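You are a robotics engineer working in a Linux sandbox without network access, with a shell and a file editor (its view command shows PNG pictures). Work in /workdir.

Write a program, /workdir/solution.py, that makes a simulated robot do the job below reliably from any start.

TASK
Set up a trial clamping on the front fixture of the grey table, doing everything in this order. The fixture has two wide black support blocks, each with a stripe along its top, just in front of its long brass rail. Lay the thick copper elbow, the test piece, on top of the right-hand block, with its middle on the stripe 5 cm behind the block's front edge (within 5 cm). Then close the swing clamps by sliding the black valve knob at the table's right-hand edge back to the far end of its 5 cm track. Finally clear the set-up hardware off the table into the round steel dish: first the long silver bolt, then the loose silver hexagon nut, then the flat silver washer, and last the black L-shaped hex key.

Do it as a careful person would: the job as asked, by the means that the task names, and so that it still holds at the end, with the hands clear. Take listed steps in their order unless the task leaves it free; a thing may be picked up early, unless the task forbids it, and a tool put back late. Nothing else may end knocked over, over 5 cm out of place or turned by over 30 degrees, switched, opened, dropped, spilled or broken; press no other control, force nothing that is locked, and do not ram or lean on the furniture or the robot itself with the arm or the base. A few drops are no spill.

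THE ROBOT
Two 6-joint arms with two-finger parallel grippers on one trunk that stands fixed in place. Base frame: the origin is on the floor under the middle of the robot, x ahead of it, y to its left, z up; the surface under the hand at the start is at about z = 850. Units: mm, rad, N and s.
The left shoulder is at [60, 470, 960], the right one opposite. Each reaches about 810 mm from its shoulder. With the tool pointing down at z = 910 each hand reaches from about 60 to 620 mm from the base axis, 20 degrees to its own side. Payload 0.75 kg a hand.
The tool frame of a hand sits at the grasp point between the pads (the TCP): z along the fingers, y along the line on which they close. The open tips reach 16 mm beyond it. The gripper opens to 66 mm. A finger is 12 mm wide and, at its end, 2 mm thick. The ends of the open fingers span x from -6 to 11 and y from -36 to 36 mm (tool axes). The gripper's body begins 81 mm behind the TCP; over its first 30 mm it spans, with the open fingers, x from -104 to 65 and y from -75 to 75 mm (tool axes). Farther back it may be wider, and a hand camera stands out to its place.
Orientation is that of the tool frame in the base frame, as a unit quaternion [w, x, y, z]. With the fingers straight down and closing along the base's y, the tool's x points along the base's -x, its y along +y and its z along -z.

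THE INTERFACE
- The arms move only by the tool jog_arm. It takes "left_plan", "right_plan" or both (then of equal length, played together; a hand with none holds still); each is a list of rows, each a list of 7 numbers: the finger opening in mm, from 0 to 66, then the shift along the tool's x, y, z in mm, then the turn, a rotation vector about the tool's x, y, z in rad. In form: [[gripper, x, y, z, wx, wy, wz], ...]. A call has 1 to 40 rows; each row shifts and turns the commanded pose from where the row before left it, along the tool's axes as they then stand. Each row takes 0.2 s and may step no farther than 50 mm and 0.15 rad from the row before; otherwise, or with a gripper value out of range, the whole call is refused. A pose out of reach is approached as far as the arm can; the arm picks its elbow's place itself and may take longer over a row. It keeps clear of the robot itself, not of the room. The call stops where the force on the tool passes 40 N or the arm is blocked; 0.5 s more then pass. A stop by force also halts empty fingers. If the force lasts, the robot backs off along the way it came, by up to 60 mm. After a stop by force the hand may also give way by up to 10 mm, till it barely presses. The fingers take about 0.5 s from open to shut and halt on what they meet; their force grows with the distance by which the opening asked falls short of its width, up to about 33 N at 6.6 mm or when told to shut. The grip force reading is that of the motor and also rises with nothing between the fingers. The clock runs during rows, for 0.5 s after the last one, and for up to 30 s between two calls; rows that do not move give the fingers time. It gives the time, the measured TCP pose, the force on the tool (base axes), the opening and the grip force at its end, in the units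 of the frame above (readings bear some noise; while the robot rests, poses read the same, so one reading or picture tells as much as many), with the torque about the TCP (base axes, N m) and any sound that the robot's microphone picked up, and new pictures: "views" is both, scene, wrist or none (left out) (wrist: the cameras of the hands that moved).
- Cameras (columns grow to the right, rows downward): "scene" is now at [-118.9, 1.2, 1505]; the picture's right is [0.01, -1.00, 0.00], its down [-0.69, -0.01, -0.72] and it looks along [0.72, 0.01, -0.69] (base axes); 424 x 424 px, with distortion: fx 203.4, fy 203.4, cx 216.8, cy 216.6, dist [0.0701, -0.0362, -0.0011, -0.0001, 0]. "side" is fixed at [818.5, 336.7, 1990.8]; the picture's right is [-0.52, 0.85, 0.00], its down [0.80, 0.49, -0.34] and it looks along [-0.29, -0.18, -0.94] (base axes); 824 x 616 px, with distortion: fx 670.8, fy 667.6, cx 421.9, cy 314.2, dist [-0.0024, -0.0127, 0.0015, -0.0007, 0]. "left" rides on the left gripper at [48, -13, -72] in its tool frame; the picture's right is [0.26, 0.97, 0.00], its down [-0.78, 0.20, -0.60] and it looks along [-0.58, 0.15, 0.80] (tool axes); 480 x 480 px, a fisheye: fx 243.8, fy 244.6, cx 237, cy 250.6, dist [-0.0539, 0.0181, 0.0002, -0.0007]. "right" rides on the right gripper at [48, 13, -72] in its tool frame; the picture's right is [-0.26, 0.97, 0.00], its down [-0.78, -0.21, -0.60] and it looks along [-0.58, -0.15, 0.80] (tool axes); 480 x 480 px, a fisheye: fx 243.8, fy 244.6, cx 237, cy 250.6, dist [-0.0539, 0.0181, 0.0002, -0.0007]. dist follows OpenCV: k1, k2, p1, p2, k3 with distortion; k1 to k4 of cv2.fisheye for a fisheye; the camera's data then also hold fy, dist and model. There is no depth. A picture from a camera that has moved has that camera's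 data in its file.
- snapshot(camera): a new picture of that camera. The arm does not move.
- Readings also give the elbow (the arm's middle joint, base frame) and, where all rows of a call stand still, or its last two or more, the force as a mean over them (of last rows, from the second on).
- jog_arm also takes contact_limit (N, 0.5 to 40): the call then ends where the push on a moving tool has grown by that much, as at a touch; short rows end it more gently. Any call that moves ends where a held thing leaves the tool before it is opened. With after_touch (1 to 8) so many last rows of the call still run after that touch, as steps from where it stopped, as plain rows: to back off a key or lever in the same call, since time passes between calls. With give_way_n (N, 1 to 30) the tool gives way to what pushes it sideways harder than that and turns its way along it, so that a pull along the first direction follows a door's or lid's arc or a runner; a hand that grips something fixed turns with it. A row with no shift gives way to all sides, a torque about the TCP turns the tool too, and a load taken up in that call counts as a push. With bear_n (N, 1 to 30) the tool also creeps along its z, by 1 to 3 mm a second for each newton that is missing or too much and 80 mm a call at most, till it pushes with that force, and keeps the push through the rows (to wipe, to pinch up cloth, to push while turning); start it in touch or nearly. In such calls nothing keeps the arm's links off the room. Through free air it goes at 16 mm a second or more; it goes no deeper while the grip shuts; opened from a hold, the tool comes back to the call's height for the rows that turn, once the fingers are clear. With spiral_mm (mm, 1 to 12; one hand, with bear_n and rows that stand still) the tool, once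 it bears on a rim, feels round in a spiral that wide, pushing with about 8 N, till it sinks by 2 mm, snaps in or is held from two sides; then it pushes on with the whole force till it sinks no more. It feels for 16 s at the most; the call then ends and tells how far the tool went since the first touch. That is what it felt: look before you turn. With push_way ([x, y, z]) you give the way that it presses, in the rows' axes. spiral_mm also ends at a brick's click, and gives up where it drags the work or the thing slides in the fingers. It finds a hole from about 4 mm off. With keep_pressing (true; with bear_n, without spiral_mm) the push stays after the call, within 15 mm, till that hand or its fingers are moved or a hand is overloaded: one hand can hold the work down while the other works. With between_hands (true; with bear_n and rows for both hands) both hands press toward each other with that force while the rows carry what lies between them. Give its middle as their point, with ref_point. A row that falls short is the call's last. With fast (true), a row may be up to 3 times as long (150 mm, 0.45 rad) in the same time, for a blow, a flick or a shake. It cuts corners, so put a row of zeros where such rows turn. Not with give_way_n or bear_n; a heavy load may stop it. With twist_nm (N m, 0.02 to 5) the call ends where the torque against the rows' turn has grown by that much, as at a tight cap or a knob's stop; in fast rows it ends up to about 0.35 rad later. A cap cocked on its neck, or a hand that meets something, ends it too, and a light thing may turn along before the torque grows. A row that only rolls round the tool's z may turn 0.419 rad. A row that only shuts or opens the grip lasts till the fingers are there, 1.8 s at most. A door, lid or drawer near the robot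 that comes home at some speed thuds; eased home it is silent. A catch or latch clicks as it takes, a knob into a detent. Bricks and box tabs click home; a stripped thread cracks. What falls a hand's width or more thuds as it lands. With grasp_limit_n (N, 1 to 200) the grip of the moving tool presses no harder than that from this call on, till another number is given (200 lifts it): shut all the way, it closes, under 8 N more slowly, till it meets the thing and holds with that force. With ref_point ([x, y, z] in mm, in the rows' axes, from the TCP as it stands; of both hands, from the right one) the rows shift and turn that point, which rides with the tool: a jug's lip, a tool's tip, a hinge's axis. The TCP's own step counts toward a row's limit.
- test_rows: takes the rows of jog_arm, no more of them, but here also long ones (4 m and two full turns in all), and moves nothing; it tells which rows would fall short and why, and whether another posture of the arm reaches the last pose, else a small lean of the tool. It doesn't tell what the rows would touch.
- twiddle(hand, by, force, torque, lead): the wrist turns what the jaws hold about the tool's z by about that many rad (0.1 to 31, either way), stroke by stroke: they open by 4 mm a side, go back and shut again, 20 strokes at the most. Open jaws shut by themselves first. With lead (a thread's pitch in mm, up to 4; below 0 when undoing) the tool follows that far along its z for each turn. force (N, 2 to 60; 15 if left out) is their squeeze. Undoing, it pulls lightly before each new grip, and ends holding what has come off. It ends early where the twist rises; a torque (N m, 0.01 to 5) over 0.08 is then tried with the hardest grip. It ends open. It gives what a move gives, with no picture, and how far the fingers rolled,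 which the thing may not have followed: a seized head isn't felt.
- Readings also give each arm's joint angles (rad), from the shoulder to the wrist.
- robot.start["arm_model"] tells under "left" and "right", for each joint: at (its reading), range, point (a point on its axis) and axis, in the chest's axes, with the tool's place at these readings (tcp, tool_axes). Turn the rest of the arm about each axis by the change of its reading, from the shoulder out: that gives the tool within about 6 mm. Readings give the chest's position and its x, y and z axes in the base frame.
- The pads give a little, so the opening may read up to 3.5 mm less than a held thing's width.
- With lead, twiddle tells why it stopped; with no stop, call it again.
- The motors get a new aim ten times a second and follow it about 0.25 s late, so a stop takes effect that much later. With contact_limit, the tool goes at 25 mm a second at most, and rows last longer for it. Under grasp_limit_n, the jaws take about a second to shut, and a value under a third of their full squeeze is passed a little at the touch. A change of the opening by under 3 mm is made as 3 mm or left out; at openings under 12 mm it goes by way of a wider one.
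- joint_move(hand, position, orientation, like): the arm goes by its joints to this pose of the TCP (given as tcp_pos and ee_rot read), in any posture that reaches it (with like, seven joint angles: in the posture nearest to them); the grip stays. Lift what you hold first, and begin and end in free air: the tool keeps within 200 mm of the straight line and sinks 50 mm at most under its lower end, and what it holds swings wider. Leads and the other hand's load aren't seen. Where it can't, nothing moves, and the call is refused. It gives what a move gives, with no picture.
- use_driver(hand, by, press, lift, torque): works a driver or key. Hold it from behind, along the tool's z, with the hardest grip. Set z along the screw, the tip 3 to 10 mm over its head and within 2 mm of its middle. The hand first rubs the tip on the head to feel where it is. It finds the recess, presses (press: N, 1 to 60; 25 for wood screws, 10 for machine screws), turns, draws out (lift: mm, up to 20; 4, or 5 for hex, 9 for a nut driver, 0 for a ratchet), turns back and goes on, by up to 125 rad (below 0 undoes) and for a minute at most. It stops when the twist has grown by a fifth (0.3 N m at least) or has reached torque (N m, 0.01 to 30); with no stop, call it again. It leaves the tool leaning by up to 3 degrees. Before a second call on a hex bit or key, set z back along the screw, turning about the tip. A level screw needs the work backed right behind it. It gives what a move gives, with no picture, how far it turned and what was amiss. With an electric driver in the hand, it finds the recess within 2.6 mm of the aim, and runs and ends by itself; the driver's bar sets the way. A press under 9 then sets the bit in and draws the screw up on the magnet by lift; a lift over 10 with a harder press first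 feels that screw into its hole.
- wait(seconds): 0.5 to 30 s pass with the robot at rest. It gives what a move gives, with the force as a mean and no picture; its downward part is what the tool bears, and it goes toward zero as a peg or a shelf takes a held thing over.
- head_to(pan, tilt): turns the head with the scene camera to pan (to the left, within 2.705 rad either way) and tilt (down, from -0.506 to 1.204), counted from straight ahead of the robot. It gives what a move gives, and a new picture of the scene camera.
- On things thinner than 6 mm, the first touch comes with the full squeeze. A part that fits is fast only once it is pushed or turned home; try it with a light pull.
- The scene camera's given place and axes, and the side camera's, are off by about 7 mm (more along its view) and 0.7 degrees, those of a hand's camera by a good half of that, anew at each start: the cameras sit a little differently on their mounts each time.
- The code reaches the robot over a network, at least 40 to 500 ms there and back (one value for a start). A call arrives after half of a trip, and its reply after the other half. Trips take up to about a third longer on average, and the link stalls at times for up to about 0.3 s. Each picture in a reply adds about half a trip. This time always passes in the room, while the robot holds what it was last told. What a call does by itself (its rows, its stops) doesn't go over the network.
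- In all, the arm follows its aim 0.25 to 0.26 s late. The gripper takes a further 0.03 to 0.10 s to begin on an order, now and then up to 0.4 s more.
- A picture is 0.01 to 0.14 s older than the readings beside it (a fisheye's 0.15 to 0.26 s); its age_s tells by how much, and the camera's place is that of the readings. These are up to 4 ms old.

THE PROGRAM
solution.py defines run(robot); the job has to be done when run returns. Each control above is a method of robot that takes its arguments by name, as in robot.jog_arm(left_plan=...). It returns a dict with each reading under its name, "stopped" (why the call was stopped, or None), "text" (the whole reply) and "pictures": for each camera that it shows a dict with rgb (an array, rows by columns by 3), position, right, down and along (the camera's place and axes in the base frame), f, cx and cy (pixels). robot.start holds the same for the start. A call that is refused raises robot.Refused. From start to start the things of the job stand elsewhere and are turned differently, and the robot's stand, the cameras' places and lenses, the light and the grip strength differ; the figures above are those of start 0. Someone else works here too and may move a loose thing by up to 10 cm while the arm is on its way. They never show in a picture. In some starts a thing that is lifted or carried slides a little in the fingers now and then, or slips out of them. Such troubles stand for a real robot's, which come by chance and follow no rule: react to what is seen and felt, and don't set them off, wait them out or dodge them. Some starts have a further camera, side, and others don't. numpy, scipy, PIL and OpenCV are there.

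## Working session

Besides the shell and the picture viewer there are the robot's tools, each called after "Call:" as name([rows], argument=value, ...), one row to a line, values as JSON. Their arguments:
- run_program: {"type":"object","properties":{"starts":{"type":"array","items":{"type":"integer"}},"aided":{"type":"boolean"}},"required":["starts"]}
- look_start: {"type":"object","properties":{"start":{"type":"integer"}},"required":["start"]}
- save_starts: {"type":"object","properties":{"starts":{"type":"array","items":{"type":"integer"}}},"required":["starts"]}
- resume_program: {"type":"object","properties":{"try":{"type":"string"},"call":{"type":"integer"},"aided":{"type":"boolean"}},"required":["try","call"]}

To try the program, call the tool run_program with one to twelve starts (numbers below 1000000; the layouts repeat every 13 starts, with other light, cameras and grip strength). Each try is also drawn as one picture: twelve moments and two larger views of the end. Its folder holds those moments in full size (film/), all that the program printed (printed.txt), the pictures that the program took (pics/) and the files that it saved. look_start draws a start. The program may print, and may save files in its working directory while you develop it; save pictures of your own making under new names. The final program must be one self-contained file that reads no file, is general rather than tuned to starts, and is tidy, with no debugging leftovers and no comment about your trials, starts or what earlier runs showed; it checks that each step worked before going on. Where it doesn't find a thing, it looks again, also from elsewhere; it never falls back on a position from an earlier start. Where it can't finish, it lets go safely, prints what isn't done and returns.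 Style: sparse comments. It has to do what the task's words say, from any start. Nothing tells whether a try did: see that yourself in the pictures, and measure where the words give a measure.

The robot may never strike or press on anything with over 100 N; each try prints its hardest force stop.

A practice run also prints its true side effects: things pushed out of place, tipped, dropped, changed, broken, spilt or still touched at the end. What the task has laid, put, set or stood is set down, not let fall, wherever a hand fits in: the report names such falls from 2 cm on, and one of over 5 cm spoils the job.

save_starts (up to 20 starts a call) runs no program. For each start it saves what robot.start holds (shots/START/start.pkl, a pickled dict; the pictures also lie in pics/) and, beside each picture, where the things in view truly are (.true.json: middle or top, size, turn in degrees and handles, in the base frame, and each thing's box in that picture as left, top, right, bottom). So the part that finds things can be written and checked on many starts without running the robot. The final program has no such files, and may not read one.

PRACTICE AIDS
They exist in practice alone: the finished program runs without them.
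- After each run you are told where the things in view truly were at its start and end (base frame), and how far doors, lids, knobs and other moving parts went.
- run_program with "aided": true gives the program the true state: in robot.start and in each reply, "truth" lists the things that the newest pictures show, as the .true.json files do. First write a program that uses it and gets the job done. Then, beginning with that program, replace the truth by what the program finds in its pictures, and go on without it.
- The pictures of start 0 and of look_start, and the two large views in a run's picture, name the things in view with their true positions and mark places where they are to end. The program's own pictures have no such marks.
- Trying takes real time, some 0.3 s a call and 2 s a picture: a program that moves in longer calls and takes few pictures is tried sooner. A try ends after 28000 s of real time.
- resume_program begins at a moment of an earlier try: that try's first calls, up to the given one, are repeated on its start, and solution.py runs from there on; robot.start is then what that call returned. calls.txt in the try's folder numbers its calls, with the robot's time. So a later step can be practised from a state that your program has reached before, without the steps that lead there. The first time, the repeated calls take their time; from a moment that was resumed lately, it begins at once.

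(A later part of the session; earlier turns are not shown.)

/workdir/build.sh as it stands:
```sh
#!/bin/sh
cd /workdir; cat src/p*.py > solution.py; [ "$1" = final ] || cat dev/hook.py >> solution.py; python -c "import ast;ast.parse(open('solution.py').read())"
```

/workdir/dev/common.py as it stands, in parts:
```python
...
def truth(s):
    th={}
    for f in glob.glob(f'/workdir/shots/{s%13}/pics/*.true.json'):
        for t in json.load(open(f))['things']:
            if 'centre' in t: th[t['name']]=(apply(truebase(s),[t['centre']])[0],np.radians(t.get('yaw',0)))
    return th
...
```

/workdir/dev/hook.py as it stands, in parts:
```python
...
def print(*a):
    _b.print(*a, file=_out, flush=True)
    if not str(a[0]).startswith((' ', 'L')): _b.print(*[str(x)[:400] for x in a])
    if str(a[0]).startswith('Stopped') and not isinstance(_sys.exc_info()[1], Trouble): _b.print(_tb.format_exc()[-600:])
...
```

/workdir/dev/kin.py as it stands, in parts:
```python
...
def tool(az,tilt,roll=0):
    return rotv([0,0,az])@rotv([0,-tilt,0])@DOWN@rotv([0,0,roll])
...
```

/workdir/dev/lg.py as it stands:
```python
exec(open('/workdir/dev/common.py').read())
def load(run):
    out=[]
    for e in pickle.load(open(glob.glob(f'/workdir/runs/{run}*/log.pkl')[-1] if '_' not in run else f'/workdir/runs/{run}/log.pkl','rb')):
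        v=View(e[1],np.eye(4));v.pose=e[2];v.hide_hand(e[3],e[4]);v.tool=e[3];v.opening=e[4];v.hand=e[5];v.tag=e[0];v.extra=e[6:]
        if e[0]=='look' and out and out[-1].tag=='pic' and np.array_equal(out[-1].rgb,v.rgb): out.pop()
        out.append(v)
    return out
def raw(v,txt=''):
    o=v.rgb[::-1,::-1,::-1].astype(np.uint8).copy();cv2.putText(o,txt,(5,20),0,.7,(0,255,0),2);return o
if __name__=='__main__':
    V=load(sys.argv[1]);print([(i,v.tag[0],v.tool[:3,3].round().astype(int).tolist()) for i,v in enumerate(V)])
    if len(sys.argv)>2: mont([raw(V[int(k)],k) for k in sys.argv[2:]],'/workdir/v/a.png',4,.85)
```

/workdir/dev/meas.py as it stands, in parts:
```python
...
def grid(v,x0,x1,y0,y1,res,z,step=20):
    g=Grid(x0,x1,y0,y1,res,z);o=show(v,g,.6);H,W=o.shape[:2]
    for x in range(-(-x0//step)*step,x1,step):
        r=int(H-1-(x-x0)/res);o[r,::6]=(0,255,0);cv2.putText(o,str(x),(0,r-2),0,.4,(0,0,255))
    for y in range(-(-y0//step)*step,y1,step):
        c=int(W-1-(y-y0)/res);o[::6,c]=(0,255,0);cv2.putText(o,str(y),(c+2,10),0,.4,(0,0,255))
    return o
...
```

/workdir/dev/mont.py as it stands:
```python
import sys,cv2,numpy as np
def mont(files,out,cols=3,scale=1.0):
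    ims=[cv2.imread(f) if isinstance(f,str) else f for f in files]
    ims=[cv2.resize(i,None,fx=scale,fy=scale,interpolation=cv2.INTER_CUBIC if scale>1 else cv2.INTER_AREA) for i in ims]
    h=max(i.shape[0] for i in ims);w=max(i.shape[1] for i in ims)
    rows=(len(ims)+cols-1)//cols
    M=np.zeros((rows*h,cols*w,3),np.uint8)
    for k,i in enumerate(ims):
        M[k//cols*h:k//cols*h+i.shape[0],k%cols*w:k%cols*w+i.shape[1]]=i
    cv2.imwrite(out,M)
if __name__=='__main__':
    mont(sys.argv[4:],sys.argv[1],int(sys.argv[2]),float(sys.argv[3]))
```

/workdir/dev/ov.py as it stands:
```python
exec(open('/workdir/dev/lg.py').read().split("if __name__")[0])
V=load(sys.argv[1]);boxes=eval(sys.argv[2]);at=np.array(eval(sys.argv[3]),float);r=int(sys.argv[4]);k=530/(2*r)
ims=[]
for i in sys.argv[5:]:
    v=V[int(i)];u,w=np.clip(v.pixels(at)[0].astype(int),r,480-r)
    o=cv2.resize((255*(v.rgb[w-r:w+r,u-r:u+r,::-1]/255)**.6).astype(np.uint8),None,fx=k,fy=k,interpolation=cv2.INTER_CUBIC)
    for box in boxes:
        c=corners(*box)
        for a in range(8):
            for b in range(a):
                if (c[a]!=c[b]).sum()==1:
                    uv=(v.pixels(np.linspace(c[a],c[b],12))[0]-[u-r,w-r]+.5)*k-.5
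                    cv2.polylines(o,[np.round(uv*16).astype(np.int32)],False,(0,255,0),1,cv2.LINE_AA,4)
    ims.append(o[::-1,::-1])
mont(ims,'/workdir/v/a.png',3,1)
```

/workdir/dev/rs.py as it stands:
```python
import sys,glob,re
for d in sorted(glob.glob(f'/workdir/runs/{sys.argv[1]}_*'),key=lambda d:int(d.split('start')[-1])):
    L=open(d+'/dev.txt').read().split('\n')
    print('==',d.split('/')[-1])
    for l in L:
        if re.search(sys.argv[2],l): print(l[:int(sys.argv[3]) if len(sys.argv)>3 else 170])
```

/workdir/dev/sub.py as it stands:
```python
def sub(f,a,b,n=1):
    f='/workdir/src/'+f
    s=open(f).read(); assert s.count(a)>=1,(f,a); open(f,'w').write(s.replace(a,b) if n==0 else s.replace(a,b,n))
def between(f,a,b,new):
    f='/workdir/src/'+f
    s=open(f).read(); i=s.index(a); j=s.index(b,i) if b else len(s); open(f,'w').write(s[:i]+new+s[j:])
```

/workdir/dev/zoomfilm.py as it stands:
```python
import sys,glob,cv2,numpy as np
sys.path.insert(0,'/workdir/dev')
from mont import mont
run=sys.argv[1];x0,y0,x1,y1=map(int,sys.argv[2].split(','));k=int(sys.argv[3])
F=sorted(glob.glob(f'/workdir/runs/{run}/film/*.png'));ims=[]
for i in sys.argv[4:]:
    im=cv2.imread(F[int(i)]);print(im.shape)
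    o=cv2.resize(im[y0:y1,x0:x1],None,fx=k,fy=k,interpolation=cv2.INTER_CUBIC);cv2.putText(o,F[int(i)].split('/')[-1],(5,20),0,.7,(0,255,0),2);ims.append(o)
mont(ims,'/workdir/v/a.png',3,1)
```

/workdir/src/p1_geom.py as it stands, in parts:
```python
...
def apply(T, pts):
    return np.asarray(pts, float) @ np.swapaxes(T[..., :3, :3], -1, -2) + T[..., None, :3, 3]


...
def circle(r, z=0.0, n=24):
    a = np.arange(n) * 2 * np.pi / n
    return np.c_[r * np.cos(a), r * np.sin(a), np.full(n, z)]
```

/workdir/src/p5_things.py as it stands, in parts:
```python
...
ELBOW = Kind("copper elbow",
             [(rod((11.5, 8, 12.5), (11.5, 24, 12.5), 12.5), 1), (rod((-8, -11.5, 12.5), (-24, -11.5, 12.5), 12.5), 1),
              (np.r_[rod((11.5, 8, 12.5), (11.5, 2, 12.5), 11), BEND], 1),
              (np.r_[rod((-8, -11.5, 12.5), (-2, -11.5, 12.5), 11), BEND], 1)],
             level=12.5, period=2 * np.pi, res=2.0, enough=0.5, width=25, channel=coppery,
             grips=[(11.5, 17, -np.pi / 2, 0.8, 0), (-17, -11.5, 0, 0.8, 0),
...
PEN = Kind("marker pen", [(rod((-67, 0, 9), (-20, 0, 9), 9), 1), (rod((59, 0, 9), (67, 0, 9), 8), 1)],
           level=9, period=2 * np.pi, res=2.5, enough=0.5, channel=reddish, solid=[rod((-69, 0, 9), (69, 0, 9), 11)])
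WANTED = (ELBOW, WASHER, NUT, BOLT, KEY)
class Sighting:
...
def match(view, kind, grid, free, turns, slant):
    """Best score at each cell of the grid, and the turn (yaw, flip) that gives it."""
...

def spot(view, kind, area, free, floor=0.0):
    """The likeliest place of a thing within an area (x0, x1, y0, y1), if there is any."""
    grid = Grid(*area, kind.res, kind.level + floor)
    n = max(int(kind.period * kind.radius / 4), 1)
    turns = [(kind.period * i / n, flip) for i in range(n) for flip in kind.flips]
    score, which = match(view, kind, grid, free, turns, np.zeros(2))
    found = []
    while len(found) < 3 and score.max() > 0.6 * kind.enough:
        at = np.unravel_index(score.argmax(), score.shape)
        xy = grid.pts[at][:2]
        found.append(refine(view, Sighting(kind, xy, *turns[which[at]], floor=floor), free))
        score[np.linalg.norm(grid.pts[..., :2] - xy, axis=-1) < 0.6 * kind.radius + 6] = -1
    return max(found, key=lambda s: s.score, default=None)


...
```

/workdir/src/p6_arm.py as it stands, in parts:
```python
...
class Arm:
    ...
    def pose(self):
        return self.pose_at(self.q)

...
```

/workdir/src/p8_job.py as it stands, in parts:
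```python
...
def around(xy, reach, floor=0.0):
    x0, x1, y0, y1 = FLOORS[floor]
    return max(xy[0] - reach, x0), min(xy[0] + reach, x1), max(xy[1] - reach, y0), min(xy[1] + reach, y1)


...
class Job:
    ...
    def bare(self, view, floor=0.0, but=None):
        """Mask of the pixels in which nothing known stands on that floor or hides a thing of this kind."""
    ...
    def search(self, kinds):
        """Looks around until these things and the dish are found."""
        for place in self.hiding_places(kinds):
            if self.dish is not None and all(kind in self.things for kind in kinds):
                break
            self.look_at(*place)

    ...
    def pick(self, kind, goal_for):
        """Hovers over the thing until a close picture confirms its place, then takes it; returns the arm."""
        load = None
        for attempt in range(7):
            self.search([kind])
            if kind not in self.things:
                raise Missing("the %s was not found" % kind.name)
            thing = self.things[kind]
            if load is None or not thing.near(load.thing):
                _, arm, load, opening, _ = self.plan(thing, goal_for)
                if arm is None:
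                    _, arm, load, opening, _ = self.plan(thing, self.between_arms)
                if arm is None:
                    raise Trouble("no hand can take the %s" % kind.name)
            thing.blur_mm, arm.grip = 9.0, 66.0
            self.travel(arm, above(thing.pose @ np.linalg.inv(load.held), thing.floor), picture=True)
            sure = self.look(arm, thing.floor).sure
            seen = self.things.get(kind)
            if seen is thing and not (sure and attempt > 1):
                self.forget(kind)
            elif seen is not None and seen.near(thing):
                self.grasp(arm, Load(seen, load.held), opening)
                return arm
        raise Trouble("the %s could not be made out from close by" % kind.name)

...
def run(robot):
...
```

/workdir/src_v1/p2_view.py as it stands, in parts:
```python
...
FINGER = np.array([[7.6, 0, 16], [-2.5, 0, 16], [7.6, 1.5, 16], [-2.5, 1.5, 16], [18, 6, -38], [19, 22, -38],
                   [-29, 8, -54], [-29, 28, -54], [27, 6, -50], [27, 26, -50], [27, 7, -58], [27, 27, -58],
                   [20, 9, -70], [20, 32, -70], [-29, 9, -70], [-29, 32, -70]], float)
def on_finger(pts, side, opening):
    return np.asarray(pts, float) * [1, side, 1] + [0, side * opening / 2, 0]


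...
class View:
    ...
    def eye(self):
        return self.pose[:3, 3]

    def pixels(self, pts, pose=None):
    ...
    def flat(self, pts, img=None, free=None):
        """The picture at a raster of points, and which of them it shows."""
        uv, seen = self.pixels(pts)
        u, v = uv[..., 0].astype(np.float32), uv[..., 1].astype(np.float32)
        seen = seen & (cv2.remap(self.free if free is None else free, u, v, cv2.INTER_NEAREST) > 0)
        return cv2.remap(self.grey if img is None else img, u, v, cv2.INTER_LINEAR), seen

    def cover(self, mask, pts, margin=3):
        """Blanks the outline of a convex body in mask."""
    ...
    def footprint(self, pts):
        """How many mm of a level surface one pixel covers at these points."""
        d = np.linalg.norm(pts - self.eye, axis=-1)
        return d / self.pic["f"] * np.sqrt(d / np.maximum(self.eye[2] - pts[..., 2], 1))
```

```bash
cd /workdir && cat > dev/det2.py <<'EOF'
exec(open('/workdir/dev/lg.py').read().split("if __name__")[0])
from multiprocessing import Pool
def one(run):
    s=int(run.split('start')[1]);th=truth(s);V=load(run);out=[]
    job=Job.__new__(Job);job.things={};job.dish=th['screw dish'][0][:2]
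    for i,v in enumerate(V):
        if v.tool[2,3]<100: break
        if v.tag!='look': continue
        h=v.eye[2];area=around(v.eye[:2]+0.5*h*v.pose[:2,2],max(1.1*h,140))
        if min(area[1]-area[0],area[3]-area[2])<40: continue
        job.things={}
        p=spot(v,PEN,area,job.bare(v,0.,PEN))
        if p: out.append(('pen',s,i,p.score,p.xy,p.yaw,p.blur_mm))
        for k in WANTED:
            job.things={q:Sighting(q,th[q.name][0][:2],th[q.name][1],1) for q in WANTED if q is ELBOW}
            if p and p.score>PEN.enough: job.things[PEN]=p
            free=job.bare(v,0.,k);c=th[k.name][0]
            f=spot(v,k,area,free)
            shown=v.flat((circle(k.radius*.7,k.level)+c*[1,1,0])[None],None,free)[1].all() and area[0]<c[0]<area[1] and area[2]+k.radius<c[1]<area[3]-k.radius
            if shown: out.append((k.name,s,i,f.score if f and np.linalg.norm(f.xy-c[:2])<10 else 0,v.footprint(c)))
            v.cover(free,np.r_[circle(k.radius+3,0),circle(k.radius+3,k.height)]+c*[1,1,0])
            f=spot(v,k,area,free)
            if f and f.blur_mm<1.9: out.append(('false '+k.name,s,i,f.score,f.xy))
    return out
runs=[os.path.basename(d) for a in sys.argv[1:] for d in glob.glob(f'/workdir/runs/{a}_*')]
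cv2.setNumThreads(1)
with Pool(os.cpu_count()) as p: R=sum(p.map(one,runs),[])
print('pen',[(r[1],r[2],int(100*r[3]),r[4].astype(int).tolist(),int(np.degrees(r[5]))) for r in R if r[0]=='pen'])
for k in WANTED:
    print(k.name,k.enough,np.sort([int(100*r[3]) for r in R if r[0]==k.name and r[4]<1.9]))
    print('   false',[(r[1],r[2],int(100*r[3]),r[4].astype(int).tolist()) for r in sorted([r for r in R if r[0]=='false '+k.name],key=lambda r:-r[3])[:6]])
EOF
nproc; time python dev/det2.py 008
```

```text
2
pen [(10, 3, 61, [127, 856], 270), (10, 4, 60, [126, 855], 269), (5, 3, 61, [127, 875], 269), (1, 4, 69, [208, 857], 89), (1, 9, 64, [208, 860], 89), (1, 10, 71, [208, 858], 89), (1, 17, 57, [209, 857], 89), (11, 3, 61, [127, 874], 269), (4, 3, 52, [126, 850], 266)]
copper elbow 0.5 [ 0  0 65 68 69 72 73 76 78 78 81 81 83 84 84]
   false []
washer 0.6 [79 84 87 88 89 89 91 91 91 93 94 95 95 95 96 96]
   false [(1, 5, 39, [56, 123]), (10, 1, 39, [79, 39])]
nut 0.7 [83 88 88 89 90 91 91 91 92 92 92 93 93 93 93 94 94 95]
   false [(1, 8, 48, [54, 706]), (1, 11, 45, [53, 1132]), (3, 2, 40, [175, 540])]
bolt 0.6 [ 0 70 73 73 75 75 76 77 80 82 82 82 83 84 84 84 86 87 88 90]
   false [(9, 1, 78, [-2, 116]), (9, 0, 76, [-2, 180]), (3, 0, 74, [-2, 285]), (12, 0, 72, [273, 0]), (11, 0, 72, [281, 0]), (3, 1, 71, [-2, 269])]
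hex key 0.6 [78 78 81 82 84 84 86 88 89 89 92 92 92]
   false [(8, 4, 65, [132, 1040]), (9, 1, 53, [100, 91]), (1, 1, 51, [80, 145]), (1, 12, 50, [79, 134]), (8, 1, 50, [134, 182]), (6, 1, 50, [17, 173])]
real	1m55.152s
user	3m44.157s
sys	0m1.089s
```

```bash
cd /workdir && python - <<'EOF'
exec(open('/workdir/dev/sub.py').read())
sub('p5_things.py','''    score, which = match(view, kind, grid, free, turns, np.zeros(2))
''','''    score, which = match(view, kind, grid, free, turns, np.zeros(2))
    score[grid.pts[..., :2].min(-1) < EDGE_LINE] = -1
''')
sub('p5_things.py','''    return max(found, key=lambda s: s.score, default=None)''','''    return max((s for s in found if s.xy.min() > EDGE_LINE), key=lambda s: s.score, default=None)''')
sub('p5_things.py','''def spot(view''','''EDGE_LINE = 6.0  # the table's bright edge looks like a rod


def spot(view''')
sub('p5_things.py','res=2.5, enough=0.5, channel=reddish','res=2.5, enough=0.4, channel=reddish')
sub('p8_job.py','if seen is thing and not (sure and attempt > 1):','if seen is thing and not (sure and attempt > 1 and thing.score > kind.enough + 0.1):')
EOF
sed -i "s/    print('   false'/    print('   weak',[(r[1],r[2],round(float(r[4]),1)) for r in R if r[0]==k.name and r[4]<1.9 and r[3]<k.enough])\n    print('   false'/" dev/det2.py; python dev/det2.py 008; ./build.sh
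```

```text
pen [(10, 3, 61, [127, 856], 270), (10, 4, 60, [126, 855], 269), (5, 3, 61, [127, 875], 269), (1, 4, 69, [208, 857], 89), (1, 9, 64, [208, 860], 89), (1, 10, 71, [208, 858], 89), (1, 15, 41, [197, 772], 254), (1, 17, 57, [209, 857], 89), (11, 3, 61, [127, 874], 269), (4, 3, 52, [126, 850], 266)]
copper elbow 0.5 [ 0  0 65 68 69 72 73 76 78 78 81 81 83 84 84]
   weak [(3, 3, 1.3), (1, 14, 1.7)]
   false []
washer 0.6 [79 84 87 88 89 89 91 91 91 93 94 95 95 95 96 96]
   weak []
   false [(1, 5, 39, [56, 123]), (10, 1, 39, [79, 39])]
nut 0.7 [83 88 88 89 90 91 91 91 92 92 92 93 93 93 93 94 94 95]
   weak []
   false [(1, 8, 48, [54, 706]), (1, 11, 45, [53, 1132]), (3, 2, 40, [175, 540])]
bolt 0.6 [65 70 73 73 75 75 76 77 80 82 82 82 83 84 84 84 86 87 88 90]
   weak []
   false [(1, 16, 58, [216, 902]), (2, 1, 57, [6, 336]), (10, 5, 56, [9, 228]), (10, 0, 53, [6, 253]), (7, 1, 46, [110, 440]), (8, 4, 46, [123, 1040])]
hex key 0.6 [78 78 81 82 84 84 86 88 89 89 92 92 92]
   weak []
   false [(8, 4, 65, [132, 1040]), (9, 1, 53, [100, 91]), (1, 1, 51, [80, 145]), (1, 12, 50, [79, 134]), (8, 1, 50, [134, 182]), (6, 1, 50, [17, 173])]
```

Call:
run_program(starts=[1,3,4,5,10,12])

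```text
start 1: the program ran to its end; ended at 326 s after 142 calls; force stops 1, the hardest at 40 N; side effects: none; picture: runs/010_start1/film.png
truly, at the start (base frame, mm): copper elbow middle [520.0, 299.0, 862.0], turned 154.0 degrees; front fixture top [745.0, 405.0, 940.0], turned -90.0 degrees; clamp slide valve middle [599.0, -198.0, 884.0], slid to 0.0 (shut 0.0, open 50.0); bolt middle [364.0, -125.0, 859.0], turned 78.0 degrees; screw dish middle [477.0, -43.0, 871.0], turned 3.0 degrees; nut middle [539.0, -191.0, 854.0], turned -133.0 degrees; washer middle [481.0, 129.0, 851.0], turned -71.0 degrees; hex key middle [527.0, 109.0, 852.0], turned 79.0 degrees; screw middle [463.0, -62.0, 867.0], turned 3.0 degrees; screw middle [461.0, -44.0, 867.0], turned 11.0 degrees; screw middle [460.0, -26.0, 867.0], turned 19.0 degrees; screw middle [499.0, -60.0, 867.0], turned 7.0 degrees; screw middle [497.0, -42.0, 867.0], turned 15.0 degrees; screw middle [496.0, -24.0, 867.0], turned 23.0 degrees
truly, at the end (base frame, mm): copper elbow middle [746.0, 296.0, 952.0], turned 91.0 degrees; front fixture top [745.0, 405.0, 940.0], turned -90.0 degrees; clamp slide valve middle [648.0, -198.0, 884.0], slid to 49.1 (shut 0.0, open 50.0); bolt middle [470.0, -85.0, 873.0], turned 176.0 degrees; screw dish middle [476.0, -43.0, 871.0], turned 1.0 degrees; nut middle [516.0, -42.0, 868.0], turned -112.0 degrees; washer middle [435.0, -65.0, 865.0], turned 138.0 degrees; hex key middle [479.0, -26.0, 866.0], turned 172.0 degrees
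truly, parts that move: clamp slide valve slides from 0 (shut) to 50 (open) mm: 0 at the start, 0 to 49.1 on the way, 49.1 at the end; front inner swing clamp turns from -3 (shut) to 78 (open) degrees: 78 at the start, -3 to 78 on the way, -3 at the end; front outer swing clamp turns from -3 (shut) to 78 (open) degrees: 78 at the start, 78 to 78 on the way, 78 at the end; drive cabinet fan turns from 0 (shut) to 360 (open) degrees: -0 at the start, -0 to -0 on the way, -0 at the end

start 3: the program ran to its end; ended at 340 s after 193 calls; force stops 0; side effects: none; picture: runs/010_start3/film.png
truly, at the start (base frame, mm): copper elbow middle [392.0, 839.0, 862.0], turned 71.0 degrees; front fixture top [645.0, 855.0, 940.0], turned -90.0 degrees; clamp slide valve middle [499.0, 252.0, 884.0], slid to 0.0 (shut 0.0, open 50.0); bolt middle [301.0, 336.0, 859.0], turned 81.0 degrees; screw dish middle [258.0, 551.0, 871.0], turned 177.0 degrees; nut middle [391.0, 371.0, 854.0], turned -120.0 degrees; washer middle [377.0, 747.0, 851.0], turned -116.0 degrees; hex key middle [301.0, 718.0, 852.0], turned 104.0 degrees; screw middle [273.0, 532.0, 867.0], turned -167.0 degrees; screw middle [274.0, 550.0, 867.0], turned -175.0 degrees; screw middle [238.0, 534.0, 867.0], turned -163.0 degrees; screw middle [274.0, 568.0, 867.0], turned 177.0 degrees; screw middle [238.0, 552.0, 867.0], turned -171.0 degrees; screw middle [238.0, 570.0, 867.0], turned -179.0 degrees
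truly, at the end (base frame, mm): copper elbow middle [644.0, 745.0, 952.0], turned -5.0 degrees; front fixture top [645.0, 855.0, 940.0], turned -90.0 degrees; clamp slide valve middle [549.0, 252.0, 884.0], slid to 50.0 (shut 0.0, open 50.0); bolt middle [257.0, 510.0, 873.0], turned 0.0 degrees; screw dish middle [259.0, 551.0, 871.0], turned 177.0 degrees; nut middle [299.0, 535.0, 868.0], turned -150.0 degrees; washer middle [216.0, 543.0, 865.0], turned -114.0 degrees; hex key middle [262.0, 572.0, 866.0], turned 165.0 degrees; screw middle [239.0, 569.0, 867.0], turned -179.0 degrees; screw middle [239.0, 551.0, 867.0], turned -171.0 degrees; screw middle [238.0, 534.0, 867.0], turned -163.0 degrees; screw middle [275.0, 568.0, 867.0], turned 177.0 degrees; screw middle [275.0, 550.0, 867.0], turned -175.0 degrees; screw middle [274.0, 532.0, 867.0], turned -167.0 degrees
truly, parts that move: clamp slide valve slides from 0 (shut) to 50 (open) mm: 0 at the start, 0 to 50 on the way, 50 at the end; front inner swing clamp turns from -3 (shut) to 78 (open) degrees: 78 at the start, -3 to 78 on the way, -3 at the end; front outer swing clamp turns from -3 (shut) to 78 (open) degrees: 78 at the start, -3 to 78 on the way, -3 at the end; drive cabinet fan turns from 0 (shut) to 360 (open) degrees: -0 at the start, -0 to -0 on the way, -0 at the end
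The copper elbow: the fingers missed it. Trying again.
The copper elbow: the fingers missed it. Trying again.
The copper elbow: it does not lie where it should. Trying again.

start 4: the program ran to its end; ended at 329 s after 137 calls; force stops 0; side effects: none; picture: runs/010_start4/film.png
truly, at the start (base frame, mm): copper elbow middle [456.0, 378.0, 862.0], turned 142.0 degrees; front fixture top [745.0, 405.0, 940.0], turned -90.0 degrees; clamp slide valve middle [599.0, -198.0, 884.0], slid to 0.0 (shut 0.0, open 50.0); bolt middle [442.0, -170.0, 859.0], turned 158.0 degrees; screw dish middle [468.0, 18.0, 871.0], turned 27.0 degrees; nut middle [441.0, -227.0, 854.0], turned 170.0 degrees; washer middle [414.0, 183.0, 851.0], turned 162.0 degrees; hex key middle [333.0, 188.0, 852.0], turned 124.0 degrees; screw middle [445.0, 27.0, 867.0], turned 43.0 degrees; screw middle [477.0, 43.0, 867.0], turned 47.0 degrees; screw middle [453.0, 11.0, 867.0], turned 35.0 degrees; screw middle [462.0, -5.0, 867.0], turned 27.0 degrees; screw middle [485.0, 27.0, 867.0], turned 39.0 degrees; screw middle [494.0, 11.0, 867.0], turned 31.0 degrees
truly, at the end (base frame, mm): copper elbow middle [745.0, 297.0, 952.0], turned 89.0 degrees; front fixture top [745.0, 405.0, 940.0], turned -90.0 degrees; clamp slide valve middle [649.0, -198.0, 884.0], slid to 50.0 (shut 0.0, open 50.0); bolt middle [474.0, -19.0, 873.0], turned -165.0 degrees; screw dish middle [468.0, 18.0, 871.0], turned 26.0 degrees; nut middle [511.0, 39.0, 868.0], turned 31.0 degrees; washer middle [437.0, -15.0, 865.0], turned 161.0 degrees; hex key middle [461.0, 34.0, 866.0], turned -166.0 degrees; marker pen middle [423.0, 680.0, 859.0], turned -90.0 degrees
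truly, parts that move: clamp slide valve slides from 0 (shut) to 50 (open) mm: 0 at the start, 0 to 50 on the way, 50 at the end; front inner swing clamp turns from -3 (shut) to 78 (open) degrees: 78 at the start, -3 to 78 on the way, -3 at the end; front outer swing clamp turns from -3 (shut) to 78 (open) degrees: 78 at the start, 78 to 78 on the way, 78 at the end; drive cabinet fan turns from 0 (shut) to 360 (open) degrees: -0 at the start, -0 to -0 on the way, -0 at the end

start 5: the program ran to its end; ended at 229 s after 113 calls; force stops 0; side effects: none; picture: runs/010_start5/film.png
truly, at the start (base frame, mm): copper elbow middle [411.0, 312.0, 862.0], turned 70.0 degrees; front fixture top [745.0, 355.0, 940.0], turned -90.0 degrees; clamp slide valve middle [599.0, -248.0, 884.0], slid to 0.0 (shut 0.0, open 50.0); bolt middle [407.0, -250.0, 859.0], turned -66.0 degrees; screw dish middle [484.0, -40.0, 871.0], turned 173.0 degrees; nut middle [395.0, -162.0, 854.0], turned -162.0 degrees; washer middle [421.0, 100.0, 851.0], turned 104.0 degrees; hex key middle [346.0, 114.0, 852.0], turned 168.0 degrees; screw middle [462.0, -56.0, 867.0], turned -167.0 degrees; screw middle [465.0, -38.0, 867.0], turned -175.0 degrees; screw middle [466.0, -20.0, 867.0], turned 177.0 degrees; screw middle [498.0, -60.0, 867.0], turned -171.0 degrees; screw middle [500.0, -42.0, 867.0], turned -179.0 degrees; screw middle [501.0, -24.0, 867.0], turned 173.0 degrees
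truly, at the end (base frame, mm): copper elbow middle [747.0, 244.0, 952.0], turned -3.0 degrees; front fixture top [745.0, 355.0, 940.0], turned -90.0 degrees; clamp slide valve middle [649.0, -248.0, 884.0], slid to 50.0 (shut 0.0, open 50.0); bolt middle [407.0, -250.0, 859.0], turned -66.0 degrees; screw dish middle [484.0, -40.0, 871.0], turned 173.0 degrees; nut middle [395.0, -162.0, 854.0], turned -162.0 degrees; washer middle [421.0, 100.0, 851.0], turned 104.0 degrees; hex key middle [346.0, 114.0, 852.0], turned 168.0 degrees; marker pen middle [423.0, 655.0, 859.0], turned -90.0 degrees
truly, parts that move: clamp slide valve slides from 0 (shut) to 50 (open) mm: 0 at the start, 0 to 50 on the way, 50 at the end; front inner swing clamp turns from -3 (shut) to 78 (open) degrees: 78 at the start, 78 to 78 on the way, 78 at the end; front outer swing clamp turns from -3 (shut) to 78 (open) degrees: 78 at the start, 78 to 78 on the way, 78 at the end; drive cabinet fan turns from 0 (shut) to 360 (open) degrees: -0 at the start, -0 to -0 on the way, -0 at the end
Stopped: the valve knob did not reach the end of its track. Not done: close the swing clamps; put the bolt into the dish; put the nut into the dish; put the washer into the dish; put the hex key into the dish.

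start 10: the program ran to its end; ended at 293 s after 126 calls; force stops 0; side effects: none; picture: runs/010_start10/film.png
truly, at the start (base frame, mm): copper elbow middle [404.0, -145.0, 862.0], turned -73.0 degrees; front fixture top [745.0, -45.0, 940.0], turned -90.0 degrees; clamp slide valve middle [599.0, -648.0, 884.0], slid to 0.0 (shut 0.0, open 50.0); bolt middle [355.0, -652.0, 859.0], turned -162.0 degrees; screw dish middle [390.0, -427.0, 871.0], turned -90.0 degrees; nut middle [422.0, -526.0, 854.0], turned 89.0 degrees; washer middle [548.0, -290.0, 851.0], turned 163.0 degrees; hex key middle [455.0, -258.0, 852.0], turned -84.0 degrees; screw middle [372.0, -448.0, 867.0], turned -86.0 degrees; screw middle [390.0, -447.0, 867.0], turned -78.0 degrees; screw middle [372.0, -412.0, 867.0], turned -90.0 degrees; screw middle [408.0, -447.0, 867.0], turned -70.0 degrees; screw middle [390.0, -411.0, 867.0], turned -82.0 degrees; screw middle [408.0, -411.0, 867.0], turned -74.0 degrees; marker pen middle [423.0, 235.0, 859.0], turned -90.0 degrees
truly, at the end (base frame, mm): copper elbow middle [744.0, -155.0, 952.0], turned 17.0 degrees; front fixture top [745.0, -45.0, 940.0], turned -90.0 degrees; clamp slide valve middle [649.0, -648.0, 884.0], slid to 50.0 (shut 0.0, open 50.0); bolt middle [355.0, -652.0, 859.0], turned -162.0 degrees; screw dish middle [390.0, -427.0, 871.0], turned -90.0 degrees; nut middle [422.0, -526.0, 854.0], turned 89.0 degrees; washer middle [548.0, -290.0, 851.0], turned 163.0 degrees; hex key middle [455.0, -258.0, 852.0], turned -84.0 degrees; screw middle [372.0, -448.0, 867.0], turned -86.0 degrees; screw middle [390.0, -447.0, 867.0], turned -78.0 degrees; screw middle [408.0, -447.0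, 867.0], turned -70.0 degrees; screw middle [372.0, -412.0, 867.0], turned -90.0 degrees; screw middle [390.0, -411.0, 867.0], turned -82.0 degrees; screw middle [408.0, -411.0, 867.0], turned -74.0 degrees
truly, parts that move: clamp slide valve slides from 0 (shut) to 50 (open) mm: 0 at the start, 0 to 50 on the way, 50 at the end; front inner swing clamp turns from -3 (shut) to 78 (open) degrees: 78 at the start, 78 to 78 on the way, 78 at the end; front outer swing clamp turns from -3 (shut) to 78 (open) degrees: 78 at the start, 78 to 78 on the way, 78 at the end; drive cabinet fan turns from 0 (shut) to 360 (open) degrees: -0 at the start, -0 to -0 on the way, -0 at the end
Stopped: the valve knob did not reach the end of its track. Not done: close the swing clamps; put the bolt into the dish; put the nut into the dish; put the washer into the dish; put the hex key into the dish.

start 12: the program ran to its end; ended at 320 s after 148 calls; force stops 0; side effects: none; picture: runs/010_start12/film.png
truly, at the start (base frame, mm): copper elbow middle [381.0, 350.0, 862.0], turned -46.0 degrees; front fixture top [745.0, 355.0, 940.0], turned -90.0 degrees; clamp slide valve middle [599.0, -248.0, 884.0], slid to 0.0 (shut 0.0, open 50.0); bolt middle [462.0, -177.0, 859.0], turned -88.0 degrees; screw dish middle [423.0, -11.0, 871.0], turned -94.0 degrees; nut middle [417.0, -147.0, 854.0], turned -159.0 degrees; washer middle [516.0, 194.0, 851.0], turned 131.0 degrees; hex key middle [362.0, 112.0, 852.0], turned -167.0 degrees; screw middle [406.0, 6.0, 867.0], turned -94.0 degrees
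truly, at the end (base frame, mm): copper elbow middle [734.0, 249.0, 952.0], turned -14.0 degrees; front fixture top [745.0, 355.0, 940.0], turned -90.0 degrees; clamp slide valve middle [649.0, -248.0, 884.0], slid to 50.0 (shut 0.0, open 50.0); bolt middle [464.0, -15.0, 873.0], turned -92.0 degrees; screw dish middle [423.0, -11.0, 871.0], turned -94.0 degrees; nut middle [382.0, -7.0, 868.0], turned -58.0 degrees; washer middle [427.0, -58.0, 865.0], turned 72.0 degrees; hex key middle [408.0, 6.0, 866.0], turned -150.0 degrees; marker pen middle [423.0, 632.0, 859.0], turned -90.0 degrees
truly, parts that move: clamp slide valve slides from 0 (shut) to 50 (open) mm: 0 at the start, 0 to 50 on the way, 50 at the end; front inner swing clamp turns from -3 (shut) to 78 (open) degrees: 78 at the start, -3 to 78 on the way, -3 at the end; front outer swing clamp turns from -3 (shut) to 78 (open) degrees: 78 at the start, 78 to 78 on the way, 78 at the end
```

```bash
cd /workdir && python dev/rs.py 010 'knob|279.5|329.5' 200 | sed -e 's/at \[.*lean 32//' | cut -c1-170; python dev/zoomfilm.py 010_start5 220,110,380,190 3 4 6 11 >/dev/null
```

```text
== 010_start1
  knob 1.1 0.95
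  feel -6.4 [-6.4 -1.9 -6.5]  | -21.9 -13.4 -6.2 -2.4 -6.3 -6.4 | F 22 22 20 12 5
  knob 49.5 0.90
== 010_start3
  knob -0.8 0.95
  feel -2.0 [-2.   0.2  0.3]  | -20.6 -11.1 -5.5 -2.7 -2.2 -2.1 -2.0 | F 15 16 16 12 19 16
  knob 48.5 0.91
== 010_start4
  knob 0.8 0.95
  feel -3.6 [-3.6 -0.1  0.4]  | -20.4 -11.0 -5.1 -4.3 -3.5 -3.6 | F 21 20 20 26 11
  knob 51.8 0.94
== 010_start5
  knob -1.5 0.95
  feel -2.5 [-2.5 -0.8 -0.6]  | -20.6 -12.3 -6.8 -4.6 -3.4 -2.7 -2.5 -2.5 | F 20 21 20 21 26 28 5
  knob 43.5 0.92
  feel -2.5 [-2.5  0.2 -0.5]  | -18.6 -12.1 -6.6 -5.5 -3.3 -2.8 -2.5 -2.5 | F 20 19 20 20 21 25 4
  knob 43.8 0.90
  feel -2.7 [-2.7  0.8  0.3]  | -19.2 -11.6 -6.1 -3.3 -2.8 -2.7 -2.7 | F 16 19 18 19 26 27
  knob 44.8 0.90
  feel -2.5 [-2.5  0.5  0. ]  | -19.1 -12.2 -6.6 -4.8 -2.6 -2.6 -2.5 | F 18 20 19 24 28 22
  knob 43.0 0.88
  feel -2.7 [-2.7  0.  -1.1]  | -18.8 -11.9 -5.6 -4.5 -2.9 -2.8 -2.7 | F 19 20 20 21 24 12
  knob 43.5 0.86
  feel -2.8 [-2.8  0.3 -0.4]  | -19.0 -12.3 -6.9 -5.0 -3.4 -2.8 -2.7 -2.8 | F 19 19 20 20 20 24 13
Stopped: the valve knob did not reach the end of its track. Not done: close the swing clamps; put the bolt into the dish; put the nut into the dish; put the washer into t
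== 010_start10
  knob 0.0 0.93
  feel 0.2 [ 0.2  0.1 -1. ]  | -19.9 -12.4 -6.7 -3.8 -2.1 -1.5 -0.3 0.1 0.4 0.2 | F 18 20 17 15 17 19 22 31 24
  knob 43.2 0.90
  feel 0.1 [ 0.1 -0.1  0.9]  | -19.8 -11.8 -5.9 -3.8 -3.2 -1.5 -0.1 0.1 0.1 | F 16 16 16 15 16 17 22 15
  knob 43.0 0.90
  feel -0.3 [-0.3 -0.7 -0.3]  | -19.1 -11.8 -5.9 -3.8 -3.2 -1.6 -0.5 -0.4 -0.3 | F 17 17 17 16 16 20 22 10
  knob 46.5 0.89
  feel 0.0 [ 0.  -0.4 -0.4]  | -19.5 -11.5 -6.5 -4.1 -2.1 -1.3 -0.0 -0.0 0.0 | F 16 16 16 16 17 16 23 20
  knob 44.2 0.94
  feel -0.1 [-0.1  0.1  0.6]  | -18.8 -12.2 -5.5 -4.0 -3.5 -0.4 -0.2 -0.1 | F 16 16 14 17 14 19 18
  knob 44.5 0.91
  feel -4.3 [-4.3  0.1 -0.9]  | -18.4 -11.2 -6.2 -3.0 -4.4 -4.3 | F 16 18 12 14 7
Stopped: the valve knob did not reach the end of its track. Not done: close the swing clamps; put the bolt into the dish; put the nut into the dish; put the washer into t
== 010_start12
  knob 1.5 0.98
  feel -0.7 [-0.7  0.1 -1. ]  | -20.5 -12.3 -7.2 -4.6 -3.0 -1.6 -0.9 -0.7 -0.7 | F 22 22 21 21 21 24 32 21
  knob 47.4 0.93
```

View /workdir/v/a.png

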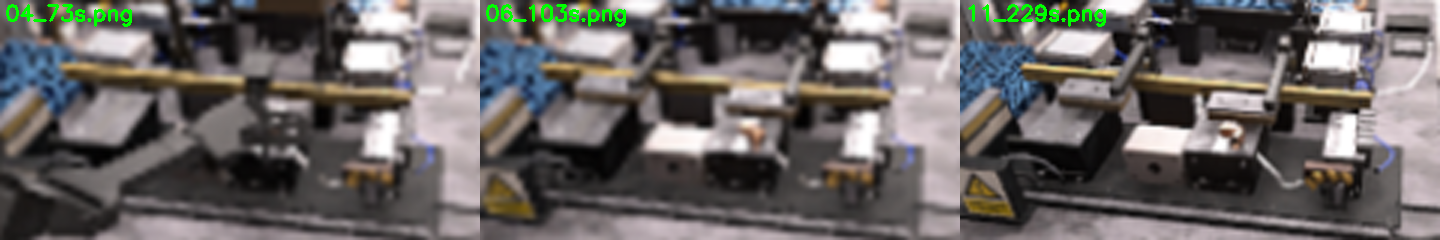

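```bash
cd /workdir && python dev/lg.py 010_start5 | cut -c1-700; python dev/ov.py 010_start5 "[((257,398),(14,99),(0,13)),((270,385),(17,27),(13,20)),((270,385),(86,96),(13,20)),((340,368),(32,81),(14,54))]" "(320,58,20)" 70 8 9 11
```

```text
[(0, 'l', [82, 92, 164]), (1, 'l', [71, 282, 167]), (2, 'l', [74, 471, 166]), (3, 'l', [71, 659, 160]), (4, 'l', [124, 594, 80]), (5, 'l', [425, 530, 143]), (6, 'p', [427, 538, 144]), (7, 'l', [361, 573, 202]), (8, 'l', [199, 63, 119]), (9, 'l', [200, 64, 120]), (10, 'l', [216, 52, 129]), (11, 'l', [206, 83, 120]), (12, 'l', [214, 58, 129]), (13, 'l', [214, 72, 129])]
```

View /workdir/v/a.png

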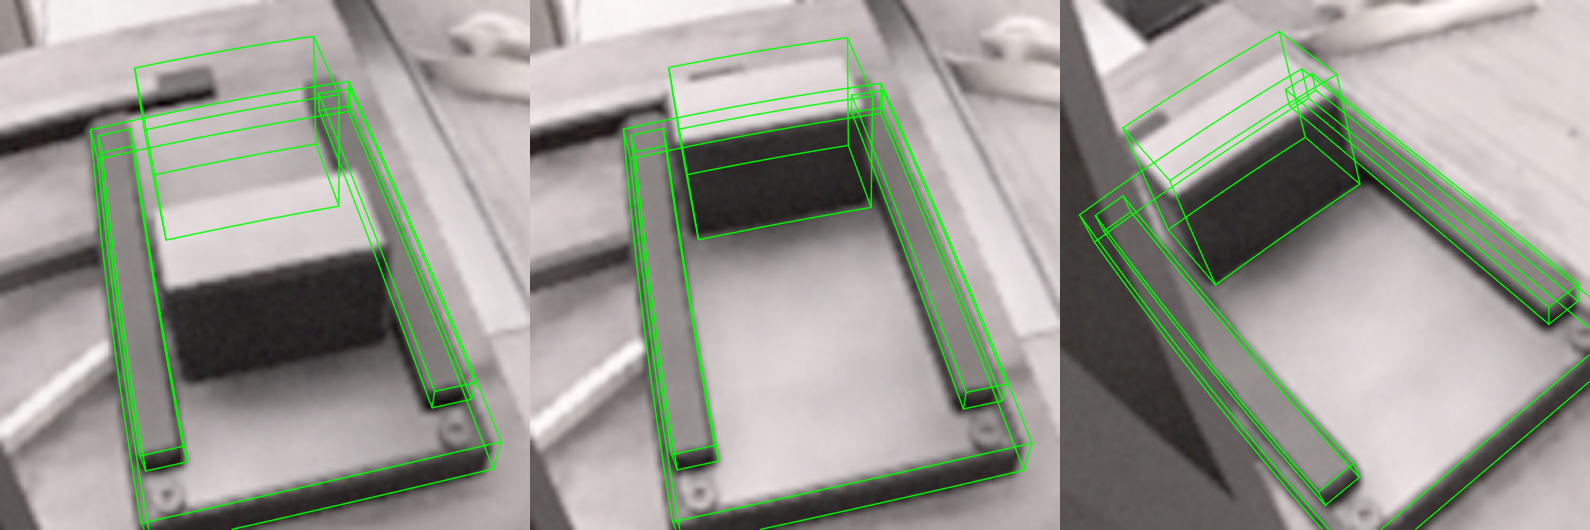

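```bash
cd /workdir && sed -n 1,32p runs/010_start3/dev.txt | cut -c1-210; python dev/rs.py 010 'feel' 260 | grep -v "lean 32" | sed -e 's/ at \[ *\([0-9]*\)[0-9.]* *\([0-9]*\)[0-9.]* *\([0-9]*\)[0-9.]* *\]/ @\3/' -e 's/\[[^]]*\]//' | cut -c1-150 | awk '/start1$/,/start3/' 
```

```text
L0 t12 l at [ 74. 127. 164.] f0 m0.83/1 dp [ 3.4 37.3  0.5] da 3.2  {'n': ([194.2, 175.2], 0, 91), 'b': ([104.3, 141.8], 83, 83)}  ('dish', array([ 64., 354.]))
L1 t17 l at [ 70. 280. 159.] f0 m0.87/1 dp [ 3.6 -0.8 -5. ] da 0.2  {'b': ([103.1, 140.6], 83, 87), 'h': ([103.9, 509.4], 100, 69)}  ('dish', array([ 63., 354.]))
L2 t22 l at [ 73. 466. 156.] f0 m0.79/1 dp [ 2.2 -3.6 -6.3] da 0.7  {'h': ([104.6, 511.0], 103, 80), 'w': ([178.0, 541.2], 0, 92)}  ('dish', array([ 63., 355.]))
L3 t25 l at [ 68. 652. 155.] f0 m0.80/1 dp [ 0.9 -7.4 -7. ] da 1.7  {'c': ([191.1, 627.6], 72, 76)}  
 plan copper elbow 0.2 ('left', 41.0, [1.1, 0.48, 1.57, -0.61, 1.02, 1.76])
L4 t30 l at [176. 642.  81.] f0 m0.82/1 dp [-1.7 -3.2  4.3] da 1.0  {'w': ([178.0, 542.2], 0, 93), 'c': ([192.1, 628.6], 72, 66)}  
  feel None [ 0.   1.2 -0.6] at [178.2 645.2  20.1] lean 29 | -34.9 -24.8 -18.3 -11.2 -6.0 -1.7 0.6 | F 6 6 6 2 5 1
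  shut 0.0 at [178.5 647.9  19.4]
The copper elbow: the fingers missed it. Trying again.
L5 t50 l at [146. 631. 125.] f0 m0.83/1 dp [-1.   1.7 -2.2] da 1.3  {'h': ([105.4, 511.8], 103, 87), 'c': ([144.3, 672.3], 77, 77)}  
 plan copper elbow 0.3 ('left', 41.0, [1.23, 0.53, 1.5, -0.6, 1.07, 1.79])
L6 t54 l at [131. 683.  77.] f0 m0.87/1 dp [ 2.6 -5.3  2.2] da 1.6  {'h': ([105.4, 513.4], 103, 79), 'c': ([145.3, 671.7], 77, 67)}  
  feel None [ 0.5  2.3 -0.4] at [130.  687.   20.1] lean 29 | -35.6 -25.3 -17.6 -10.7 -5.4 -2.1 0.4 | F 6 5 5 4 5 2
  shut 0.0 at [130.8 690.6  20. ]
The copper elbow: the fingers missed it. Trying again.
L7 t73 l at [ 99. 674. 124.] f0 m0.90/1 dp [-0.9  2.4 -3.8] da 1.1  {'h': ([104.6, 513.3], 103, 86), 'c': ([172.3, 669.0], 24, 72)}  
 plan copper elbow 0.0 ('left', 41.0, [1.06, 0.33, 1.82, -0.55, 0.58, 1.06])
L8 t78 l at [161. 653.  83.] f0 m0.89/1 dp [1.1 3.2 7. ] da 0.9  {'c': ([173.3, 670.9], 27, 74)}  
  feel None [ 0.7 -0.1  0.1] at [162.3 652.3  20.1] lean 29 | -33.1 -26.1 -19.5 -11.8 -6.0 -3.2 -0.1 | F 6 6 6 7 7 6
  shut 23.3 at [162.5 652.6  20. ]
 placing [450.  548.5  90. ] yaw 0
  block [ 5.5 -6.5 -8.5] 0.64
L9 t95 l at [426. 545. 151.] f90 m0.89/0 dp [-4.3  7.5  8.8] da 1.0    
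  feel -8.4 [1.5 1.  8.4] at [431.7 537.  110.1] lean 29 | -23.3 -16.2 -13.0 -9.6 -8.1 -8.4 | F -3 4 7 14 -4
  block [1.  1.  1.5] 0.72
L10 t107 l at [382. 530. 214.] f90 m0.89/0 dp [-0.6 -0.7 -1.3] da 0.3  {'c': ([459.1, 548.5], 1, 76)}  
The copper elbow: it does not lie where it should. Trying again.
 plan copper elbow 0.1 ('left', 41.0, [0.53, 0.67, 1.01, -0.38, 0.92, 0.68])
  block [-0.5  0.5 -1. ] 0.74
L11 t110 l at [442. 536. 139.] f90 m0.89/0 dp [ 0.4 -0.4  1. ] da 0.1  {'c': ([463.3, 551.1], 4, 57)}  
  feel -3.2 [ 0.4 -0.6  3.2] at [445.2 538.2 109.9] lean 34 | -36.1 -32.7 -24.5 -17.2 -7.9 -2.9 -3.0 -3.2 | F 4 7 7 -1 7 -5 -4
  shut 23.4 at [445.9 537.5 113.2]
== 010_start1
  feel None  @19 lean 40 | -37.8 -32.2 -24.4 -16.7 -9.3 -4.0 -0.6 0.5 | F 2 6 6 4 6 5 3
  feel 0.7  @110 lean 46 | -20.0 -10.6 -7.3 -3.3 -1.4 0.8 0.8 0.7 | F 6 2 6 6 2 8 0
  feel 0.0  @16 lean 6 | -26.6 -18.8 -12.2 -6.3 -2.8 -0.1 0.0 0.0 | F 6 6 5 6 9 16 9
  feel -2.1  @28 lean 6 | -23.6 -20.3 -9.6 -7.2 -2.0 -2.1 -2.1 | F 1 4 -2 8 4 2
  feel -1.1  @17 lean 17 | -18.1 -10.3 -5.8 -1.5 -1.1 -1.1 | F 5 3 5 12 8
  feel -2.2  @30 lean 22 | -21.4 -12.4 -6.8 -2.3 -2.2 -2.2 | F 5 6 6 10 6
  feel 0.1  @16 lean 6 | -14.3 -3.4 -1.2 -0.2 0.1 0.1 | F 5 -1 2 13 10
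  feel -2.0  @33 lean 21 | -3.5 -2.7 -1.5 -1.8 -2.0 | F -1 -1 -2 -2
  feel -0.8  @17 lean 23 | -19.8 -8.8 -0.4 -0.9 -0.8 | F 5 8 -1 -1
  feel -1.0  @31 lean 27 | -24.2 -19.5 -13.3 -7.2 -6.1 -1.2 -0.9 -1.0 | F 6 5 5 6 7 8 0
== 010_start3
```

```bash
cd /workdir && cat > dev/ovk.py <<'EOF'
exec(open('/workdir/dev/lg.py').read().split("if __name__")[0])
V=[v for v in load(sys.argv[1]) if v.tag=='look']
ims=[]
K={k.name[0]:k for k in WANTED}
import re
log=open(f'/workdir/runs/{sys.argv[1]}/dev.txt').read().split('\n')
for i in sys.argv[3:]:
    v=V[int(i)];l=[x for x in log if x.startswith(f'L{i} ')][0]
    m=re.search(r"'%s': \(\[([-\d.]+), ([-\d.]+)\], (-?\d+)"%sys.argv[2],l)
    k=1.1;o=cv2.resize((255*(v.rgb[...,::-1]/255)**.7).astype(np.uint8),None,fx=k,fy=k)
    if m:
        t=Sighting(K[sys.argv[2]],[float(m[1]),float(m[2])],np.radians(int(m[3])),1,floor=v.extra[4] if len(v.extra)>4 else 0)
        for p in t.kind.solid:
            uv=v.pixels(apply(t.pose,p))[0]*k;cv2.polylines(o,[cv2.convexHull(uv.astype(np.int32))],True,(0,255,0),1)
    for sd in(-1,1):
        for p in v.pixels(apply(v.tool,on_finger(FINGER[:2],sd,v.opening)))[0]: cv2.circle(o,tuple((p*k).astype(int).tolist()),2,(0,0,255),-1)
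    o=o[::-1,::-1].copy();cv2.putText(o,i,(5,20),0,.7,(0,255,0),2);ims.append(o[60:460])
mont(ims,'/workdir/v/a.png',3,1)
EOF
python dev/ovk.py 010_start3 c 4 6 7 8 10 11; sed -n 33,42p runs/010_start3/dev.txt | cut -c1-200
```

```text
 placing [450.  548.5  90. ] yaw 0
  block [ 0.5  0.5 -1. ] 0.70
L12 t124 l at [430. 536. 143.] f90 m0.89/0 dp [-0.2 -0.3  0.7] da 0.0    
  feel -5.4 [0.7 0.3 5.4] at [430.9 537.  109.9] lean 34 | -23.9 -18.5 -10.2 -7.5 -5.9 -5.4 | F 7 7 6 7 -3
  block [ 0.5 -1.5 -1. ] 0.69
L13 t136 l at [381. 531. 215.] f90 m0.89/0 dp [-0.4  1.2  0.9] da 0.2  {'c': ([447.1, 548.5], -2, 78)}  
L14 t142 l at [206.  59. 116.] f0 m0.87/1 dp [ 4.8 -6.   2.1] da 0.4  {'n': ([193.9, 175.9], 0, 93), 'b': ([104.2, 141.0], 81, 85)}  
  knob -0.8 0.95
  feel -2.0 [-2.   0.2  0.3] at [329.5  56.5  50.3] lean 32 | -20.6 -11.1 -5.5 -2.7 -2.2 -2.1 -2.0 | F 15 16 16 12 19 16
L15 t163 l at [200.  65. 119.] f0 m0.94/1 dp [-0.1 -0.1 -0. ] da 0.1  {'n': ([194.1, 175.6], 0, 93), 'b': ([103.8, 141.3], 81, 88)}  
```

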